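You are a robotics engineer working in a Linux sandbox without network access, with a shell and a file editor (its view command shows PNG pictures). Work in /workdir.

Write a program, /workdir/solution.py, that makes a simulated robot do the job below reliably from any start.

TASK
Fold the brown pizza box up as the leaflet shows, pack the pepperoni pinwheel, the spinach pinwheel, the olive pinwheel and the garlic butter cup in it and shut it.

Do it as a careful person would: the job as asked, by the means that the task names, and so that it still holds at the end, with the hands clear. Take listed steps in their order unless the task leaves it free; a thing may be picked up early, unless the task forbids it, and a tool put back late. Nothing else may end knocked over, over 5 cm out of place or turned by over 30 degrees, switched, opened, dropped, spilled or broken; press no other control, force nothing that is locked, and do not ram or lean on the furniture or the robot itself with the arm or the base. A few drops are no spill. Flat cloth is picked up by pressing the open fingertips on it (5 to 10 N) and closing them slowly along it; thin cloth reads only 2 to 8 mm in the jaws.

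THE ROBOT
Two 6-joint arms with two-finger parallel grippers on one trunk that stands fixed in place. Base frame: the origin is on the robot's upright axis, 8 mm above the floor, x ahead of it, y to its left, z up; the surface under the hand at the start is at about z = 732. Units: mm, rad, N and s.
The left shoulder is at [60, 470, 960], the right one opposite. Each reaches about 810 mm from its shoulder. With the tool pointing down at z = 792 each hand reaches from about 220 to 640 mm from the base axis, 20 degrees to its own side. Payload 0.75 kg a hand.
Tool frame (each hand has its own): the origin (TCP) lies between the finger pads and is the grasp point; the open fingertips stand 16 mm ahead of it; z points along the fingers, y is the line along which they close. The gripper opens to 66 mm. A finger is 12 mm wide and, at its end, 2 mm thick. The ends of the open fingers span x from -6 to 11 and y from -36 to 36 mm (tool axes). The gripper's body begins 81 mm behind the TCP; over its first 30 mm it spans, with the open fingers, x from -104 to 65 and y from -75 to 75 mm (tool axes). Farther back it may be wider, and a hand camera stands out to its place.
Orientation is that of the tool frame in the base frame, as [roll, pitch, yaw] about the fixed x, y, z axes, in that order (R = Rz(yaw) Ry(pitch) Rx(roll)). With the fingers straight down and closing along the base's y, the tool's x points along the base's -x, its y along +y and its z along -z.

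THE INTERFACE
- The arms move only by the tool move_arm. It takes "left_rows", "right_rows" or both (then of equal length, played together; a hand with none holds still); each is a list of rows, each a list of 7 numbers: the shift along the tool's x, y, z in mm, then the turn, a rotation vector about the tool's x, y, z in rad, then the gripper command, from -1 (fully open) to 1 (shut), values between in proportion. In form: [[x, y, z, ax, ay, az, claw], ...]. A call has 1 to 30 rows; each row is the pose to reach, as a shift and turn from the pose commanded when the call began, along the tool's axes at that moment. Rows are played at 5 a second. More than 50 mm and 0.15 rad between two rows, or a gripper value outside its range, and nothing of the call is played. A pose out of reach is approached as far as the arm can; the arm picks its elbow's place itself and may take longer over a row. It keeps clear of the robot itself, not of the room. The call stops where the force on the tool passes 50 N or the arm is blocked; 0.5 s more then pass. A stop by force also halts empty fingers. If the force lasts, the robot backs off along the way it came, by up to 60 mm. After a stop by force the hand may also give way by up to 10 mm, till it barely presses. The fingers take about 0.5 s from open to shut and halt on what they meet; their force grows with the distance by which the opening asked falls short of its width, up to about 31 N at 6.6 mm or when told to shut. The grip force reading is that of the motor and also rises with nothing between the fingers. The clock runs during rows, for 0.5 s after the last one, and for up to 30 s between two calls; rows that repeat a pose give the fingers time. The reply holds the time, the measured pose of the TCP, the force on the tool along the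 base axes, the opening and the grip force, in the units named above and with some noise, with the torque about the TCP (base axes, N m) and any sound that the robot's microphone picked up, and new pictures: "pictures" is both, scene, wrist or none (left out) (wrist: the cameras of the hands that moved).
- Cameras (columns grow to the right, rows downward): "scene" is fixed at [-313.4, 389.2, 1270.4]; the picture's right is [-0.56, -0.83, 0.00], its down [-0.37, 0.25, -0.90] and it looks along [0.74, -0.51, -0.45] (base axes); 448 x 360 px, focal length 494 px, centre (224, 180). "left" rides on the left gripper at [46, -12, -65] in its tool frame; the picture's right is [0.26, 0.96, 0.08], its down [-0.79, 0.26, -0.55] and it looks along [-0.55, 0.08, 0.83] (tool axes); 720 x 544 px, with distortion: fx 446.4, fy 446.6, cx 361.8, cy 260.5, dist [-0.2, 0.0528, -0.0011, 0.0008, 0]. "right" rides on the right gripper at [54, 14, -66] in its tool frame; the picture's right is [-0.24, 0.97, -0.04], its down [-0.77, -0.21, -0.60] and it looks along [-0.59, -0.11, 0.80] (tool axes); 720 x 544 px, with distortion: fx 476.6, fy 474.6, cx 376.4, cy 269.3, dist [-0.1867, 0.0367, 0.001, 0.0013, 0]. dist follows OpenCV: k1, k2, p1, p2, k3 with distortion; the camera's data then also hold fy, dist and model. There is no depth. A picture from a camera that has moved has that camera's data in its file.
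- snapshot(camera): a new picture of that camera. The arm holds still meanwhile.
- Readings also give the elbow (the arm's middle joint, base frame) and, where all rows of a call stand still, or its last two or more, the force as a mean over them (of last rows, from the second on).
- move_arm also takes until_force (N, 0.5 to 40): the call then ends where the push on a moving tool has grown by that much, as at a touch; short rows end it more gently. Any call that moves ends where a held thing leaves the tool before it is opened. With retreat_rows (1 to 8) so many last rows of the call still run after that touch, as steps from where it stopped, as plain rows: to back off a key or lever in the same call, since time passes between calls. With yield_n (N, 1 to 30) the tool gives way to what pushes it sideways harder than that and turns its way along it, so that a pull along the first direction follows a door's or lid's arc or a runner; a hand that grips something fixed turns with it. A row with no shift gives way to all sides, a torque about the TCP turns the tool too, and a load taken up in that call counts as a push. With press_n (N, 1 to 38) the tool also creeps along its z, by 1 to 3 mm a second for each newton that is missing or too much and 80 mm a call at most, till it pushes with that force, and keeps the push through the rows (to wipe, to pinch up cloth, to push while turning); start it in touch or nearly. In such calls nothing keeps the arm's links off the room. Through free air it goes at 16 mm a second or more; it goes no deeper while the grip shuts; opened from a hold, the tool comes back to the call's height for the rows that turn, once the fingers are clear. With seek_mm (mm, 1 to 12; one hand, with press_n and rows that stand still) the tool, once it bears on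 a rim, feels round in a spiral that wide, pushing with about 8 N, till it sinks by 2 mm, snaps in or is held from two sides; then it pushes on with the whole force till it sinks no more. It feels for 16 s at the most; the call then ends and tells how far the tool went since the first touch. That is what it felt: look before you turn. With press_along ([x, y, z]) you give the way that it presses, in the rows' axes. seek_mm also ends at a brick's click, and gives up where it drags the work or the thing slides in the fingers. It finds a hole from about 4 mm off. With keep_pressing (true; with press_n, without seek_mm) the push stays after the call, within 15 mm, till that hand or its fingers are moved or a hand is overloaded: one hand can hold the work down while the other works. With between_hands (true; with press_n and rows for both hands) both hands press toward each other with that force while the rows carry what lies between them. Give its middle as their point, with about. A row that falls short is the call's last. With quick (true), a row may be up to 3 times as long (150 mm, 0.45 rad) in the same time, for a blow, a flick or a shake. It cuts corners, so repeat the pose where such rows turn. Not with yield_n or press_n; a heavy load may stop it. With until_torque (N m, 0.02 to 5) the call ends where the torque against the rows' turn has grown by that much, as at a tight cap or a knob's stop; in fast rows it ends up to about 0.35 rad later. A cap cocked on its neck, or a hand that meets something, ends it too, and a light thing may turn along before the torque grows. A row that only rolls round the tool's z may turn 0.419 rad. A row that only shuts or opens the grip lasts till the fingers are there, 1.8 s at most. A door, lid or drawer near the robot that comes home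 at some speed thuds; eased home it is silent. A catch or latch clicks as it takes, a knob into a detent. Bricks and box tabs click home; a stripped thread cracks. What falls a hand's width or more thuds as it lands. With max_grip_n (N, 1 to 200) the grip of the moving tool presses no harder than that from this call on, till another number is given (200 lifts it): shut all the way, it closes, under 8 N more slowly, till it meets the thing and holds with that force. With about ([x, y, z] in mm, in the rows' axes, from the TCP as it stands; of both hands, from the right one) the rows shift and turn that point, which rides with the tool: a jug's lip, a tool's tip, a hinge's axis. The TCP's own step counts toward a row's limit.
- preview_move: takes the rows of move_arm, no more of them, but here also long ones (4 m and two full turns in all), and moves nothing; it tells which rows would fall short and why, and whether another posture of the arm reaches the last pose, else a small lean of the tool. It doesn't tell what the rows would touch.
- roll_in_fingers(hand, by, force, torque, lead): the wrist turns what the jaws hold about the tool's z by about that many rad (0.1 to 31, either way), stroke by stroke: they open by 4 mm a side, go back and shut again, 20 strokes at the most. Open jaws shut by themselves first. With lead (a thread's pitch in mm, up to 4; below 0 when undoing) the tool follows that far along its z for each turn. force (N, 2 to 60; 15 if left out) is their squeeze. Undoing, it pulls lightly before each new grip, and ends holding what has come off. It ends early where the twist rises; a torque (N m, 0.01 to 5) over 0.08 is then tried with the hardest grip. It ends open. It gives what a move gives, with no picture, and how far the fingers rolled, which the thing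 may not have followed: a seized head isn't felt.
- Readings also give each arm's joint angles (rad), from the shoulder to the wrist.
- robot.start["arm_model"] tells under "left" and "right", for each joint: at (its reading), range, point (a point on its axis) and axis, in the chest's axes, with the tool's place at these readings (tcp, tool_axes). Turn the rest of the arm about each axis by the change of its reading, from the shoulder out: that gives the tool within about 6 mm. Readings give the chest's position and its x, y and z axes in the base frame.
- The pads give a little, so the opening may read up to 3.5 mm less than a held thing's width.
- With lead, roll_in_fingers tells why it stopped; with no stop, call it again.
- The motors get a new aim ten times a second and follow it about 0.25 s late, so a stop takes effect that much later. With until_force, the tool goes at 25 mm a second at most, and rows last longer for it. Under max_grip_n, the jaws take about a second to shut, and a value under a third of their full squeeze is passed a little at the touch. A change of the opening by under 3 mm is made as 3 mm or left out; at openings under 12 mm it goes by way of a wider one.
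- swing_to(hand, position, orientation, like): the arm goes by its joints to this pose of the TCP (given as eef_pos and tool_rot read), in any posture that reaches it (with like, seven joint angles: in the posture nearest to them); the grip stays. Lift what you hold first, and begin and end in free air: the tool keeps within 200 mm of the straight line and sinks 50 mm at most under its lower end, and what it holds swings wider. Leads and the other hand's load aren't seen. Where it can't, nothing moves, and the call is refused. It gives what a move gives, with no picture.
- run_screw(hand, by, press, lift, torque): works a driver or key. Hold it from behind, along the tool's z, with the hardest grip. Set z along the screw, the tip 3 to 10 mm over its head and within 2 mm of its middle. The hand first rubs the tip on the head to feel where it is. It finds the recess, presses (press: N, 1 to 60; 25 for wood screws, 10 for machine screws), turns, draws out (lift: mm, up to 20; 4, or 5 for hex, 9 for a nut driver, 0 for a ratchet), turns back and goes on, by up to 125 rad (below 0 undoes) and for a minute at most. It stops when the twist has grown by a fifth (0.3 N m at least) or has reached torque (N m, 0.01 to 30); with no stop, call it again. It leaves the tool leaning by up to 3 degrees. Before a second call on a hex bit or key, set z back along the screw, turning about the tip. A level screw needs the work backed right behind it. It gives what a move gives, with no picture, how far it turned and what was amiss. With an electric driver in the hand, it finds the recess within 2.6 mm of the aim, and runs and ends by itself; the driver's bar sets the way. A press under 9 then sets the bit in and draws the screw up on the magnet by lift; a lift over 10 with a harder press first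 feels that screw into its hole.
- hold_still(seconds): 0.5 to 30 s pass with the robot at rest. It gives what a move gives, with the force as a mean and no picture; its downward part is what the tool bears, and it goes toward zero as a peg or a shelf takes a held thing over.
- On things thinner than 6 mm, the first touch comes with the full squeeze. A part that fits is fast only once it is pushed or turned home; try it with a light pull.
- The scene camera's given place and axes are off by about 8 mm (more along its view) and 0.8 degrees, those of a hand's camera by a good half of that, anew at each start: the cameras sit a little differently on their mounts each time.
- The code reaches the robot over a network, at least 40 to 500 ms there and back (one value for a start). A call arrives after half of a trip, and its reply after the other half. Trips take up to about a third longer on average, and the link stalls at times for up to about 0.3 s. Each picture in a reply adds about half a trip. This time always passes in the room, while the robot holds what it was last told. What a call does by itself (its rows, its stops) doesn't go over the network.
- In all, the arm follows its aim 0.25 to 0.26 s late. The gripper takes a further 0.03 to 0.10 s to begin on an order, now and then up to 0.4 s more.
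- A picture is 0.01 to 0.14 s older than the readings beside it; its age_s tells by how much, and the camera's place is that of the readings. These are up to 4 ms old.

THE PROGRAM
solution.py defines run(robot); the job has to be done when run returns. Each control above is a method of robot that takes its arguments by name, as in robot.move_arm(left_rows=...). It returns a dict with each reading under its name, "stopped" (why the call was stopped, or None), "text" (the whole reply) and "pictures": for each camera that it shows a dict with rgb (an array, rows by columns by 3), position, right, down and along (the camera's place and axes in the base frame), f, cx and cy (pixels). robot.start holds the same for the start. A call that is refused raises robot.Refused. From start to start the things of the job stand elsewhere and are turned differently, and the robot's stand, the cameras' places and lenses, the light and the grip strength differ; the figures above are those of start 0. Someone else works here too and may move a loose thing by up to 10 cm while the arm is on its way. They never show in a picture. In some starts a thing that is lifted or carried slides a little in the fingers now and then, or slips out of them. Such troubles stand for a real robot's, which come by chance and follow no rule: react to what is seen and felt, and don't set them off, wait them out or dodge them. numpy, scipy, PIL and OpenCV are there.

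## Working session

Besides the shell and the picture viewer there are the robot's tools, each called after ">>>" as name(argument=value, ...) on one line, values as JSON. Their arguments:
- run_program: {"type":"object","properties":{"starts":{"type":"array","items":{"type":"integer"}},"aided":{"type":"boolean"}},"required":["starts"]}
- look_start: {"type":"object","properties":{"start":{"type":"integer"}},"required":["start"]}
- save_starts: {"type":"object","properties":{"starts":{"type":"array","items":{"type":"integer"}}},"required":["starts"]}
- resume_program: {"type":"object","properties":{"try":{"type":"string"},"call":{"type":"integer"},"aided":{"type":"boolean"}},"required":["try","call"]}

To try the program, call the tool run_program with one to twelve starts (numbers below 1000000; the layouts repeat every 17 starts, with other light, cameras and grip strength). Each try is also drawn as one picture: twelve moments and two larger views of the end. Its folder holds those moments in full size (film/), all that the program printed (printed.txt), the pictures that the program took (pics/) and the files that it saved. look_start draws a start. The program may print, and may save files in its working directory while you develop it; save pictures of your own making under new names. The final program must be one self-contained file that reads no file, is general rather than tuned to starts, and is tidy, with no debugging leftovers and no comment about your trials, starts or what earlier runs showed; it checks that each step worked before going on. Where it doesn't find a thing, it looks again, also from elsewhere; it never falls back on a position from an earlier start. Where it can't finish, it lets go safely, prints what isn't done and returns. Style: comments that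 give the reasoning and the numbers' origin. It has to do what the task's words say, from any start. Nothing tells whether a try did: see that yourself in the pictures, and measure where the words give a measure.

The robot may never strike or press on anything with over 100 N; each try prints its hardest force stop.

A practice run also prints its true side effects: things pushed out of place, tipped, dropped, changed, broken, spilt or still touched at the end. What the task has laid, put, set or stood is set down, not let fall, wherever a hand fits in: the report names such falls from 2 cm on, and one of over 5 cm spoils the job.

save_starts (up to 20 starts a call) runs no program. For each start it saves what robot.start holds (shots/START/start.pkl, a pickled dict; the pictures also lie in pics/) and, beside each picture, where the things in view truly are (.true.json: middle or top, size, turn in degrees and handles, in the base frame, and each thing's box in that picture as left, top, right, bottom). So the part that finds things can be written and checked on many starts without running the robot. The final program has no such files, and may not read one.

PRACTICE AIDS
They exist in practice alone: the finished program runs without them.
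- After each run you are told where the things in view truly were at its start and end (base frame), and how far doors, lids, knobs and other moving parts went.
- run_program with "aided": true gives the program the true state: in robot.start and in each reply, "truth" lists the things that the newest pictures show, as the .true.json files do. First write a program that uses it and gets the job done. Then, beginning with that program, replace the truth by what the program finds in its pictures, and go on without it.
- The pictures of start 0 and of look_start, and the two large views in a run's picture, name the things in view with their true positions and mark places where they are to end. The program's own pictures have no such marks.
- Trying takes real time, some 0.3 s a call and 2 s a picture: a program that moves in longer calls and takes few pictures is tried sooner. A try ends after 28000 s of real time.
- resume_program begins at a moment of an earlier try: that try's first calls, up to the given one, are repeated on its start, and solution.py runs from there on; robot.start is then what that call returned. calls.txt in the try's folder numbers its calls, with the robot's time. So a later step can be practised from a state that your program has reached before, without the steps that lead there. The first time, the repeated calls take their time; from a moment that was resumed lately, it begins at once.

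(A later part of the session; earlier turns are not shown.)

```bash
cd /workdir && grep '^G ' runs/062*/printed.txt | cut -c1-420
```

```text
G piece [472.2 135.2 735.9]
G probe 1 57.0:57.0/0.0 54.0:54.1/0.0 51.0:51.2/0.4 48.0:47.8/0.0 45.0:45.1/0.8 42.0:41.5/0.2 39.0:38.8/0.9 36.0:36.0/1.5 36.0/1.5 23s
G probe 1 57.2:57.0/0.0 54.2:54.1/0.0 51.2:51.0/0.1 48.2:47.9/0.0 45.2:45.1/0.2 42.2:42.0/0.0 39.2:38.9/0.1 36.2:36.4/1.1 33.2:34.3/4.6 34.3/5.5 14s
G probe 1 57.4:57.0/0.0 54.4:54.1/0.1 51.4:51.0/0.1 48.4:47.9/0.2 45.4:45.1/0.0 42.4:42.0/0.2 39.4:38.9/0.0 36.4:36.4/0.5 33.4:34.3/5.4 34.3/5.2 16s
G probe 1 57.6:58.0/0.1 54.6:55.1/0.1 51.6:52.0/0.2 48.6:49.0/0.1 45.6:46.1/0.0 42.6:43.0/0.1 39.6:40.0/0.1 36.6:35.7/3.5 35.4/1.8 12s
G probe 1 57.8:58.0/0.0 54.8:55.1/0.1 51.8:52.0/0.1 48.8:49.0/0.0 45.8:46.1/0.0 42.8:43.0/0.1 39.8:40.0/0.1 36.8:35.0/2.5 35.0/2.0 12s
G probe 1 58.0:58.0/0.0 55.0:55.1/0.0 52.0:52.0/0.1 49.0:49.0/0.0 46.0:46.1/0.1 43.0:43.0/0.1 40.0:40.0/0.1 37.0:37.2/1.3 37.2/1.2 12s
G probe 1 58.2:58.0/0.0 55.2:55.1/0.1 52.2:52.0/0.1 49.2:49.0/0.1 46.2:46.1/0.2 43.2:43.0/0.1 40.2:40.0/0.0 37.2:37.2/0.9 34.2:34.7/0.1 31.2:31.5/0.1 31.5/0.1 21s
G probe 1 58.4:58.0/0.0 55.4:55.1/0.1 52.4:52.0/0.1 49.4:49.0/0.1 46.4:46.1/0.1 43.4:43.0/0.0 40.4:40.0/0.0 37.4:37.1/0.1 34.4:34.0/0.0 31.4:30.9/0.0 30.9/0.0 15s
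G probe 1 58.6:59.0/0.1 55.6:55.9/0.1 52.6:53.0/0.0 49.6:50.0/0.0 46.6:46.9/0.0 43.6:44.0/0.0 40.6:41.0/0.1 37.6:38.1/0.0 34.6:35.0/0.0 31.6:32.0/0.1 32.0/0.1 15s
G probe 1 58.8:59.0/0.1 55.8:55.9/0.1 52.8:53.0/0.0 49.8:50.0/0.1 46.8:46.9/0.1 43.8:44.0/0.0 40.8:41.0/0.2 37.8:38.1/0.0 34.8:35.0/0.1 31.8:32.0/0.1 32.0/0.1 14s
G probe 1 59.0:59.0/0.0 56.0:55.9/0.0 53.0:53.0/0.1 50.0:50.0/0.0 47.0:46.9/0.0 44.0:44.0/0.1 41.0:41.0/0.1 38.0:38.1/0.0 35.0:35.0/0.1 32.0:32.0/0.1 32.0/0.1 15s
G probe 1 59.2:59.0/0.0 56.2:55.9/0.0 53.2:53.0/0.0 50.2:50.0/0.1 47.2:46.9/0.0 44.2:44.0/0.1 41.2:41.0/0.0 38.2:38.1/0.1 35.2:35.0/0.1 32.2:32.0/0.0 32.0/0.1 15s
G probe 1 59.4:59.0/0.1 56.4:55.9/0.0 53.4:53.0/0.0 50.4:50.0/0.1 47.4:46.9/0.1 44.4:44.0/0.0 41.4:41.0/0.0 38.4:38.1/0.1 35.4:35.0/0.1 32.4:32.0/0.1 32.0/0.1 14s
G probe 1 59.6:60.0/0.0 56.6:57.0/0.0 53.6:54.1/0.1 50.6:51.0/0.0 47.6:47.9/0.0 44.6:45.1/0.1 41.6:42.0/0.1 38.6:38.9/0.0 35.6:36.0/0.0 32.6:33.0/0.2 33.0/0.1 15s
G probe 1 59.8:60.0/0.0 56.8:57.0/0.1 53.8:54.1/0.0 50.8:51.0/0.0 47.8:47.9/0.0 44.8:45.1/0.0 41.8:42.0/0.0 38.8:38.9/0.0 35.8:36.0/0.0 32.8:33.0/0.0 33.0/0.1 15s
G truth [{'name': 'pepperoni pinwheel', 'centre': [374.0, 196.0, 746.0], 'size': [53.0, 53.0, 20.0], 'yaw': 135.0, 'tilt': 0, 'foot_top_z': [735.0, 756.0]}, {'name': 'spinach pinwheel', 'centre': [471.0, 129.0, 746.0], 'size': [53.0, 53.0, 20.0], 'yaw': 126.0, 'tilt': 0, 'foot_top_z': [735.0, 756.0]}]
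G piece [371.8  96.  735.9]
G probe 3 57.0:57.0/0.0 54.0:54.1/0.1 51.0:51.2/0.6 48.0:47.9/0.1 45.0:44.0/1.0 42.0:42.3/3.8 42.3/3.8 14s
G probe 3 57.2:57.0/0.0 54.2:54.1/0.1 51.2:51.0/0.2 48.2:47.9/0.1 45.2:45.6/1.2 42.2:41.8/0.1 39.2:39.3/2.7 38.8/1.7 12s
G probe 3 57.4:57.8/0.1 54.4:54.7/0.2 51.4:51.9/0.1 48.4:48.8/0.0 45.4:45.7/0.0 42.4:42.8/0.1 39.4:38.8/1.2 36.4:36.6/1.6 36.6/1.0 18s
G probe 3 57.6:57.6/0.0 54.6:54.6/0.1 51.6:51.7/0.0 48.6:48.6/0.0 45.6:45.6/0.0 42.6:42.7/0.0 39.6:39.6/0.1 36.6:34.9/4.3 34.2/19.3 16s
G probe 3 57.8:58.0/0.1 54.8:55.1/0.2 51.8:52.0/0.2 48.8:49.0/0.1 45.8:46.1/0.1 42.8:43.0/0.1 39.8:40.0/0.1 36.8:37.1/0.1 33.8:33.7/3.0 33.2/1.9 13s
G probe 3 58.0:58.0/0.0 55.0:55.1/0.0 52.0:52.0/0.0 49.0:49.0/0.1 46.0:46.1/0.1 43.0:43.0/0.1 40.0:40.0/0.1 37.0:37.1/0.0 34.0:33.3/17.4 33.8/0.1 13s
G probe 3 58.2:57.8/0.1 55.2:54.7/0.1 52.2:51.9/0.0 49.2:48.8/0.1 46.2:45.7/0.1 43.2:42.8/0.1 40.2:39.8/0.0 37.2:36.7/0.1 34.2:33.8/0.1 31.2:31.3/1.7 31.3/0.4 15s
G probe 3 58.4:58.0/0.0 55.4:55.1/0.1 52.4:52.0/0.0 49.4:49.0/0.1 46.4:46.1/0.0 43.4:43.0/0.0 40.4:40.0/0.1 37.4:37.1/0.1 34.4:34.0/0.1 31.4:31.5/0.9 31.5/1.1 17s
G probe 3 58.6:59.0/0.0 55.6:55.9/0.0 52.6:53.0/0.0 49.6:50.0/0.0 46.6:46.9/0.1 43.6:44.0/0.1 40.6:41.0/0.1 37.6:38.1/0.1 34.6:35.0/0.1 31.6:31.6/0.0 31.6/0.0 17s
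G probe 3 58.8:58.7/0.1 55.8:55.6/0.0 52.8:52.5/0.0 49.8:49.6/0.1 46.8:46.6/0.0 43.8:43.5/0.0 40.8:40.6/0.1 37.8:37.6/0.0 34.8:34.7/0.0 31.8:31.6/0.1 31.6/0.0 14s
G probe 3 59.0:58.7/0.0 56.0:55.6/0.1 53.0:52.5/0.1 50.0:49.6/0.1 47.0:46.6/0.0 44.0:43.5/0.2 41.0:40.6/0.2 38.0:37.6/0.0 35.0:34.7/0.1 32.0:31.6/0.1 31.6/0.0 14s
G probe 3 59.2:59.7/0.0 56.2:56.6/0.1 53.2:53.6/0.2 50.2:50.7/0.0 47.2:47.6/0.1 44.2:44.5/0.1 41.2:41.7/0.1 38.2:38.6/0.0 35.2:35.5/0.1 32.2:32.6/0.0 32.6/0.0 15s
G probe 3 59.4:59.7/0.0 56.4:56.6/0.0 53.4:53.6/0.0 50.4:50.7/0.0 47.4:47.6/0.1 44.4:44.5/0.0 41.4:41.7/0.0 38.4:38.6/0.1 35.4:35.5/0.1 32.4:32.6/0.1 32.6/0.0 15s
G probe 3 59.6:59.7/0.0 56.6:56.6/0.0 53.6:53.6/0.0 50.6:50.7/0.1 47.6:47.6/0.0 44.6:44.5/0.1 41.6:41.7/0.1 38.6:38.6/0.1 35.6:35.5/0.1 32.6:32.6/0.1 32.6/0.0 15s
G probe 3 59.8:59.7/0.0 56.8:56.6/0.0 53.8:53.6/0.1 50.8:50.7/0.1 47.8:47.6/0.1 44.8:44.5/0.1 41.8:41.7/0.2 38.8:38.6/0.0 35.8:35.5/0.1 32.8:32.6/0.0 32.6/0.1 15s
G truth [{'name': 'pepperoni pinwheel', 'centre': [374.0, 196.0, 746.0], 'size': [53.0, 53.0, 20.0], 'yaw': 135.0, 'tilt': 0, 'foot_top_z': [735.0, 756.0]}, {'name': 'spinach pinwheel', 'centre': [471.0, 129.0, 746.0], 'size': [53.0, 53.0, 20.0], 'yaw': 126.0, 'tilt': 0, 'foot_top_z': [735.0, 756.0]}]
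G piece [375.5 200.6 735.9]
G probe 0 57.0:56.6/0.1 54.0:53.6/0.1 51.0:51.0/1.0 48.0:48.3/0.1 45.0:45.1/0.0 42.0:40.5/2.2 40.5/2.4 14s
G probe 0 57.2:57.0/0.0 54.2:54.1/0.1 51.2:51.0/0.0 48.2:47.9/0.1 45.2:45.1/0.0 42.2:42.2/0.1 39.2:38.9/0.0 36.2:36.4/0.7 33.2:34.3/4.1 34.3/4.1 17s
G probe 0 57.4:57.0/0.1 54.4:54.1/0.2 51.4:51.0/0.0 48.4:47.9/0.1 45.4:45.1/0.1 42.4:42.0/0.0 39.4:38.9/0.1 36.4:36.4/0.6 33.4:34.5/4.1 34.5/3.7 16s
G probe 0 57.6:58.0/0.0 54.6:55.1/0.1 51.6:52.0/0.0 48.6:49.0/0.0 45.6:46.1/0.2 42.6:43.0/0.1 39.6:40.0/0.1 36.6:35.0/1.9 35.0/2.3 12s
G probe 0 57.8:58.0/0.1 54.8:55.1/0.2 51.8:52.0/0.0 48.8:49.0/0.1 45.8:46.1/0.0 42.8:43.0/0.0 39.8:40.0/0.1 36.8:35.0/1.9 35.0/2.1 12s
G probe 0 58.0:58.0/0.1 55.0:55.1/0.0 52.0:52.0/0.0 49.0:49.0/0.2 46.0:46.1/0.2 43.0:43.0/0.1 40.0:40.0/0.0 37.0:37.2/0.5 34.0:33.0/23.1 34.3/0.0 13s
G probe 0 58.2:58.0/0.2 55.2:55.1/0.0 52.2:52.0/0.1 49.2:49.0/0.0 46.2:46.1/0.1 43.2:43.0/0.0 40.2:40.0/0.1 37.2:37.1/0.1 34.2:34.0/0.0 31.2:31.6/1.7 31.5/1.4 14s
G probe 0 58.4:58.0/0.1 55.4:55.1/0.1 52.4:52.0/0.1 49.4:49.0/0.1 46.4:46.1/0.2 43.4:43.0/0.1 40.4:40.0/0.0 37.4:37.1/0.0 34.4:34.0/0.1 31.4:31.5/1.1 31.5/1.5 18s
G probe 0 58.6:59.0/0.1 55.6:55.9/0.1 52.6:53.0/0.1 49.6:50.0/0.0 46.6:46.9/0.1 43.6:44.0/0.0 40.6:41.0/0.0 37.6:38.1/0.1 34.6:35.0/0.1 31.6:31.5/0.1 31.5/0.0 17s
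G probe 0 58.8:59.0/0.0 55.8:55.9/0.0 52.8:53.0/0.1 49.8:50.0/0.1 46.8:46.9/0.0 43.8:44.0/0.1 40.8:41.0/0.1 37.8:38.1/0.0 34.8:35.0/0.0 31.8:32.0/0.0 32.0/0.0 15s
G probe 0 59.0:59.0/0.1 56.0:55.9/0.1 53.0:53.0/0.1 50.0:50.0/0.0 47.0:46.9/0.1 44.0:44.0/0.0 41.0:41.0/0.0 38.0:38.1/0.1 35.0:35.0/0.0 32.0:32.0/0.0 32.0/0.0 15s
G probe 0 59.2:59.0/0.1 56.2:55.9/0.0 53.2:53.0/0.0 50.2:50.0/0.0 47.2:46.9/0.1 44.2:44.0/0.0 41.2:41.0/0.2 38.2:38.1/0.1 35.2:35.0/0.1 32.2:32.0/0.1 32.0/0.0 15s
G probe 0 59.4:59.0/0.1 56.4:55.9/0.0 53.4:53.0/0.0 50.4:50.0/0.1 47.4:46.9/0.1 44.4:44.0/0.0 41.4:41.0/0.0 38.4:38.1/0.1 35.4:35.0/0.0 32.4:32.0/0.1 32.0/0.0 16s
G probe 0 59.6:60.0/0.0 56.6:57.0/0.0 53.6:54.1/0.0 50.6:51.0/0.1 47.6:47.9/0.1 44.6:45.1/0.1 41.6:42.0/0.0 38.6:38.9/0.0 35.6:36.0/0.1 32.6:33.0/0.0 33.0/0.1 15s
G probe 0 59.8:60.0/0.1 56.8:57.0/0.1 53.8:54.1/0.1 50.8:51.0/0.1 47.8:47.9/0.1 44.8:45.1/0.1 41.8:42.0/0.1 38.8:38.9/0.0 35.8:36.0/0.1 32.8:33.0/0.1 33.0/0.0 14s
G truth [{'name': 'pepperoni pinwheel', 'centre': [377.0, 196.0, 746.0], 'size': [53.0, 53.0, 20.0], 'yaw': 128.0, 'tilt': 0, 'foot_top_z': [735.0, 756.0]}, {'name': 'spinach pinwheel', 'centre': [471.0, 129.0, 746.0], 'size': [53.0, 53.0, 20.0], 'yaw': 126.0, 'tilt': 0, 'foot_top_z': [735.0, 756.0]}]
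```

```bash
cd /workdir
cat src/80_pack.py src/90_run.py; ./lg 059_128 'clear' 'centre' 200 | head -60
```

```text
# --------------------------------------------------------------------------- carrying the food

PIECES = 4
GENTLE_GRIP = 2
GRIP_HEIGHT = 14


class Packer(Folder):
    """Finds the food, takes it out of the way and packs it."""

    food = ()

    def search_food(self, enough, views=()):
        """Looks over the table from one place after another till what is found is enough."""
        views = list(views)
        for arm, x, y, roll in [(self.left, x, y, roll) for roll in (0, 70) for y in (120, 330) for x in (320, 540)] \
                + [(self.right, x, -120, 0) for x in (320, 540)]:
            found = find_food(views, self.box) if views else []
            if enough(found):
                return found
            self.play(self.away(self.other(arm)))
            views += self.view_from(arm, vec(x, y, self.table), roll)
        found = find_food(views, self.box)
        if not enough(found):
            raise Failed("not all the food is to be seen")
        return found

    def find_piece(self, arm, index, grasp):
        """Brings a piece's place up to date: from just behind its grasp, else from higher up, else from all round."""
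        foot, others = self.food[index], self.others(index)

        def unclaimed(found):
            return [seen for seen in found if all(norm(seen - other) > 30 for other in others)]

        self.play(self.away(self.other(arm)))
        self.play(self.over(arm, grasp @ shift((20, 0, -60)), height=65))
        views = [self.cameras[arm].look()]
        found = find_food(views, self.box)
        if not any(norm(seen - foot) < 25 for seen in found):
            found = self.search_food(unclaimed, views + self.view_from(arm, foot, 0, 120, 400))
            self.play(self.away(self.other(arm)))
        self.food[index] = min(unclaimed(found), key=lambda seen: norm(seen - foot))

    def others(self, index):
        return self.food[:index] + self.food[index + 1:]

    def room(self, pose, index):
        """How far the open hand keeps from the other pieces and from the walls, up to what is ample."""
        points = apply(pose, np.vstack([finger_hull(1, OPEN), finger_hull(-1, OPEN), HAND]))
        low = points[points[:, 2] < self.table + 30]
        gaps = [norm((low - other) * LEVEL).min() - FOOD_RADIUS for other in self.others(index)]
        for name in ("far side", "near side", "front", "inner", "far back ear", "near back ear"):
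            if self.box.angles[name] > 45:
                local = apply(inverse(self.box.panel(name)), points)
                heights = local[PANELS[name].outside_by(local) < 3, 2]
                if len(heights):
                    gaps.append(max(heights.min(), -heights.max()) - HALF_CARD)
        return min(gaps + [5])

    def grasps(self, arm, index):
        """Tool poses that take a piece by its sides: those with room first, and of these the most upright."""
        point, found = self.food[index] + GRIP_HEIGHT * Z, []
        inward = unit((arm.points[0] - point) * LEVEL)
        for lean in (0, 8, -8, 16, -16, 24, 30, 37):
            for yaw in (0, 25, -25, 50, -50, 75, -75):
                back = turn(Z, yaw) @ inward
                axes = leaning(back, lean, back)
                pose = frame(axes, point - axes @ vec(3, 0, 6))
                if clear_of_bench(pose) and all(arm.reaches(shift(up * Z - 6 * inward) @ pose) for up in (0, 60)):
                    found.append(pose)
        return sorted(found, key=lambda pose: -self.room(pose, index))

    def route(self, grasp, place):
        """The poses from a grasp to its place: just over the other food, and higher only at the walls."""
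        low, high = 32 * Z, 64 * Z
        move, spin = place[:3, 3] - grasp[:3, 3], rotvec(place[:3, :3] @ grasp[:3, :3].T)
        if self.box.angles["front"] > 45:
            for part in np.linspace(0, 1, 50):
                pose = frame(rot(spin * part) @ grasp[:3, :3], grasp[:3, 3] + move * part)
                if PANELS["floor"].outside_by(apply(inverse(self.box.pose), pose[:3, 3])) < 65:
                    return [shift(low) @ grasp, shift(low) @ pose, shift(high) @ pose, shift(high) @ place, place]
        return [shift(low) @ grasp, shift(low) @ place, place]

    def plan_carry(self, arm, index, targets):
        """A grasp, the route from it and the first free target that it can be taken to; or None."""
        source, grasps = self.food[index], self.grasps(arm, index)
        for target in targets:
            if any(norm(target - other) < 2 * FOOD_RADIUS for other in self.others(index)):
                continue
            before, after = (np.degrees(np.arctan2(*(p - arm.points[0])[1::-1])) for p in (source, target))
            for grasp in grasps:
                places = [shift(target - source - Z) @ hinge(source, Z, after - before + extra) @ grasp
                          for extra in (0, 15, -15, 30, -30, 45, -45, 60, -60)]
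                for place in sorted(filter(clear_of_bench, places), key=lambda pose: -self.room(pose, index)):
                    with suppress(Failed):
                        route, way = self.route(grasp, place), Way(arm).swing(grasp)
                        first = len(way.steps)
                        for pose in route:
                            way.line(pose, 300)
                        if min(step[4] for step in way.steps[first:]) > 0.2:  # a straight wrist would spin round
                            return grasp, route, target
        return None

    def carry(self, arm, grasp, route):
        """Takes a piece along a route and sets it down. Gives the pose where the hand parted from it."""
        self.play(self.over(arm, grasp, height=64).line(shift(25 * Z) @ grasp, 60).line(grasp, 40))
        self.play(Way(arm).stay(1, opening=0).stay(4), max_grip_n=GENTLE_GRIP)
        width = arm.gap

        def is_lost():
            return arm.gap < max(35, width - 6)

        try:
            for pose in route:
                if not is_lost():
                    level = abs(pose[2, 3] - Way(arm).end[2, 3]) < 15
                    self.play(Way(arm).line(pose, 150 if level else 45), is_lost=is_lost)
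        except Failed:  # the piece goes back to where it lay, rather than being let fall
            self.rig.anchor()
            self.play(self.over(arm, grasp, 0, 65).line(grasp, 45), is_lost=is_lost)
        parted = Way(arm).end
        self.play(Way(arm).stay(1, opening=OPEN).stay(2).line(self.lifted(parted, 70)))
        return parted

    def draw_nearer(self, index, force):
        """Draws a piece that lies just out of reach toward the nearer arm, under a light touch on its top."""
        source = self.food[index]
        arm = min(self.arms, key=lambda arm: norm(arm.points[0] - source))
        inward = unit((arm.points[0] - source) * LEVEL)

        def touch(nearer, lean):
            return tip_at(self.food[index] + nearer * inward + (21 + 5 * sin(lean)) * Z, leaning(inward, lean, inward))

        lean = next((lean for lean in (20, 32, 38, 44, 50) if arm.reaches(touch(4, lean))), 0)
        if lean <= 20:
            raise Failed("a piece lies where neither hand can take it")
        self.find_piece(arm, index, touch(12, lean - 10))
        if norm(self.food[index] - source) < 8:
            self.play(self.pressing(arm, touch(12, lean), force, 12).line(touch(57, lean - 14), 20),
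                      max_grip_n=FULL_GRIP)
            self.food[index] = source + 35 * inward
            self.find_piece(arm, index, touch(0, lean - 14))

    def bring(self, index, targets):
        """Takes a piece to one of these places; what only the right hand reaches is first put between the hands."""
        between = [vec(x, y, self.table) for y in (20, 70, 120, 250) for x in (370, 450)]
        between = [p for p in between if apply(inverse(self.box.pose), p)[1] > FRONT + 70
                   and all(norm(p - other) > 76 for other in self.others(index))]
        for tries in range(10):
            source = self.food[index]
            if any(norm((source - target) * LEVEL) < 10 for target in targets):
                return
            arm, plan = self.left, self.plan_carry(self.left, index, targets)
            if plan is None:
                arm, plan = self.right, self.plan_carry(self.right, index, between)
            if plan is None:
                self.draw_nearer(index, min(2 + tries, 5))
                continue
            grasp, route, target = plan
            self.find_piece(arm, index, grasp)
            moved = self.food[index] - source
            if norm(moved) < 8:
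                parted = self.carry(arm, shift(moved) @ grasp, [shift(moved) @ route[0]] + route[1:])
                self.food[index] = apply(parted, TIP) * LEVEL + target[2] * Z
                self.find_piece(arm, index, parted)
        raise Failed("a piece does not stay in the hand")

    def clear_table(self):
        self.food = self.search_food(lambda found: len(found) >= PIECES, () if self.food else self.surveys[0][1])[:PIECES]
        self.food.sort(key=lambda foot: -foot[1])
        for index in range(PIECES):
            self.bring(index, [vec(x, y, self.table) for y in (395, 478) for x in (570, 490, 410)])
        self.play(*(self.away(arm) for arm in self.arms), max_grip_n=FULL_GRIP)

    def pack(self):
        self.food.sort(key=lambda foot: foot[1])
        for index in range(PIECES):
            self.bring(index, apply(self.box.pose, [(x, y, HALF_CARD) for y in (-41, 29) for x in (35, -35)]))
        self.look_from_above()
        self.food = self.search_food(lambda found: len(found) >= PIECES,
                                     self.view_from(self.left, self.box.pose[:3, 3], 0, 120, 400))
        inside = [foot for foot in self.food if PANELS["floor"].outside_by(apply(inverse(self.box.pose), foot)) < 0]
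        if len(inside) < PIECES:
            raise Failed("not all the food is in the box")


# --------------------------------------------------------------------------- the job

class Job(Packer):
    def begin(self):
        self.find_blank()
        self.outward = max(0, self.box.pose[0, 3] - 412)

    def centre_blank(self):
        self.move_box(*FIRST_PLACE)
        if not self.survey_blank(310):
            self.surveys.pop()
            raise Failed("the views of the blank do not agree")
        self.play(*(self.away(arm) for arm in self.arms))

    def steps(self):
        """What is to be done, in the leaflet's order: its name, how, and the creases that it moves."""
        def ears(end):
            return [f"far {end} ear", f"near {end} ear"]

        return [
            ("finding the box", self.begin, []),
            ("putting the food aside", self.clear_table, []),
            ("bringing the blank between the hands", self.centre_blank, []),
            ("raising the far side", lambda: self.raise_side("far side"), ["far side"]),
            ("raising the near side", lambda: self.raise_side("near side"), ["near side"]),
            ("folding in the front ears", lambda: self.fold_ears("front"), ears("front")),
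            ("folding in the back ears", lambda: self.fold_ears("back"), ears("back")),
            ("raising the front wall", self.raise_front, ["front"]),
            ("rolling the inner wall over", self.roll_over, []),
            ("folding up the back wall", self.crease_back, ["back", "lid"]),
            ("folding in the far wing", lambda: self.fold_wing("far wing"), ["far wing"]),
            ("folding in the near wing", lambda: self.fold_wing("near wing"), ["near wing"]),
            ("folding in the flap", self.fold_flap, ["flap"]),
            ("raising the lid", self.open_lid, ["back", "lid"]),
            ("packing the food", self.pack, []),
            ("shutting the lid", self.shut, ["back", "lid"]),
        ]

    def attempt(self, action, creases):
        for _ in range(2):
            try:
                return action()
            except Failed:
                self.let_go()
                if self.surveys:
                    self.look_from_above({name: (-36 * ("ear" in name), 120) for name in creases})
        return action()


def run(robot):
    job = Job(robot)
    steps = job.steps()
    for index, (_, action, creases) in enumerate(steps):
        try:
            job.attempt(action, creases)
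        except Failed as trouble:
            job.let_go()
            print(f"Stopped: {trouble}. Not done: {', '.join(name for name, _, _ in steps[index:])}.")
            return
    print("The box is folded, packed and shut.")
STEP clear call 31
[31] FOOD 12v [372 94]oli[-0.7 -2.1] [472 133]spi[-1.2 -2.7] [546 135]gar[1.2 -1.4] [375 197]pep[-0.7 -4.1]
[32 84s] P find_piece:1441 r[32 -174 176] d[0.7 -1.1 -0.3] F[-4 -3 -0] g66/0.0 | 334 -162 737 yaw -7
[34 95s] P find_piece:1442 l[-22 367 64] d[0.6 0 0] F[1 -0 1] g66/0.1
[35] FOOD 1v [376 200]pep[0.2 -1] [471 136]spi[-1.8 -0.4] [548 134]gar[2.5 -2.7]
[36 99s] P carry:1512 l[-6 360 3] d[0.2 0.3 0.3] F[3 -0 2] g66/0.0
[37 102s] P carry:1513 l[-7 360 1] d[-1 1 -1.8] F[1 -0 3] g45/7.6
[38 104s] P carry:1523 l[-7 361 33] d[-1.2 1.4 -1.3] F[-1 0 -4] g45/3.1
[39 107s] P carry:1523 l[163 574 34] d[-1.6 -1.5 0.3] F[-8 1 1] g45/2.7
[40 109s] P carry:1523 l[164 576 2] d[-0.5 -0.1 0.3] F[1 -1 2] g45/3.6
[41 111s] P carry:1528 l[164 576 67] d[0.4 0.5 -1.4] F[0 -1 -4] g66/0.0
[42 112s] P find_piece:1441 r[31 -175 176] d[-0.6 -1.8 -0.1] F[-5 -3 -1] g66/0.1
[43 114s] P find_piece:1442 l[144 577 62] d[0.3 0.4 -1.1] F[10 -1 -2] g66/0.1
[44] FOOD 1v [571 395]pep[-0.4 -1.4]
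[45 117s] P find_piece:1441 r[30 -175 176] d[-2.1 -1.9 -0.6] F[-4 -1 -1] g66/0.0
[46 120s] P find_piece:1442 l[147 328 64] d[-0.4 0.8 0.9] F[-9 5 1] g66/0.1
[47] FOOD 1v [546 135]gar[0.8 -2]
[48 124s] P carry:1512 l[171 315 3] d[-1.7 0.9 0.4] F[-2 2 2] g66/0.1
[49 127s] P carry:1513 l[170 315 -0] d[-2 1.3 -2.4] F[-6 5 2] g49/2.5
[50 129s] P carry:1523 l[172 314 34] d[-0.7 0.4 -0.4] F[-1 0 -4] g49/2.9
[51 131s] P carry:1523 l[86 565 33] d[0.3 -0.8 0.1] F[6 -2 -3] g49/3.7
[52 133s] P carry:1523 l[84 567 1] d[-1.9 0.8 -0] F[1 -0 3] g49/3.0
[53 135s] P carry:1528 l[86 567 69] d[-0.4 1 0] F[-1 -1 -4] g66/0.0
[54 137s] P find_piece:1441 r[31 -174 176] d[-1.2 -0.9 -0.2] F[-5 -1 -0] g66/0.0
[55 139s] P find_piece:1442 l[58 569 65] d[-0.4 0.9 1.5] F[4 -1 -4] g66/0.1
[56] FOOD 1v [572 394]pep[0 -1.6] [490 395]gar[1.4 -1.9]
[57 141s] P find_piece:1441 r[29 -175 176] d[-2.3 -1.5 -0.6] F[-4 -2 0] g66/0.1
[58 144s] P find_piece:1442 l[80 315 65] d[-1.3 0.1 1.7] F[-7 6 1] g66/0.2
[59] FOOD 1v [472 135]spi[-1.2 -1.1]
[60 148s] P carry:1512 l[96 305 4] d[-1.6 -0.7 2] F[2 -2 1] g66/0.1
[61 151s] P carry:1513 l[94 307 1] d[-4 1 -1.8] F[1 -1 2] g49/1.7
[62 153s] P carry:1523 l[96 306 34] d[-1.6 -0.1 0] F[-1 1 -3] g49/1.2
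[63 156s] P carry:1523 l[7 555 32] d[1.3 -1.8 -0.9] F[6 -1 -3] g49/1.6
[64 157s] P carry:1523 l[4 557 2] d[-1 -0.2 0.8] F[1 -1 2] g49/1.6
[65 160s] P carry:1528 l[5 557 67] d[0.1 0.2 -1.2] F[-1 -0 -4] g66/0.1
[66 161s] P find_piece:1441 r[30 -174 176] d[-2 -0.3 -0.9] F[-4 -3 -0] g66/0.0
[67 163s] P find_piece:1442 l[-14 560 64] d[0.7 1.3 0.4] F[6 -0 -3] g66/0.0
[68] FOOD 1v [413 394]spi[0.2 -1.2] [491 395]gar[1.9 -1.8]
[69 165s] P find_piece:1441 r[31 -173 176] d[-1.2 -0 -0.3] F[-4 -2 -2] g66/0.1
[70 169s] P find_piece:1442 l[-13 268 64] d[-1.1 0.3 0.9] F[-5 6 1] g66/0.1
[71] FOOD 1v [372 96]oli[-0.8 -0.3]
[72 173s] P carry:1512 l[1 255 3] d[-1.3 -0.1 0.3] F[-0 1 2] g66/0.1
[73 176s] P carry:1513 l[2 255 1] d[-1 -0.4 -1.1] F[1 0 3] g47/2.4
[74 178s] P carry:1523 l[2 256 34] d[-0.6 0.4 -0.5] F[0 1 -4] g47/1.9
[75 181s] P carry:1523 l[154 658 34] d[-0.7 -0.3 0.6] F[-9 -1 0] g47/2.3
[76 183s] P carry:1523 l[153 658 2] d[-0.9 0.3 0.2] F[-1 -0 2] g47/2.3
[77 185s] P carry:1528 l[155 659 68] d[0.8 0.5 -0.6] F[0 -0 -4] g66/0.0
[78 187s] P find_piece:1441 r[30 -174 175] d[-1.6 -0.4 -1] F[-4 -2 0] g66/0.0
[79 189s] P find_piece:1442 l[136 656 63] d[2 0.9 -0.4] F[8 -0 -3] g66/0.1
[80] FOOD 1v [570 478]oli[-0.2 -1.7]
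[81 195s] P clear_table:1579 l[-45 481 177] d[1.5 -1.3 0.2] F[6 -2 0] g66/0.0 r[32 -172 176] d[-0.1 0.7 -0.5] F[-4 -3 -1] g66/0.0
[83 197s] DONE clear
STEP centre call 83
```

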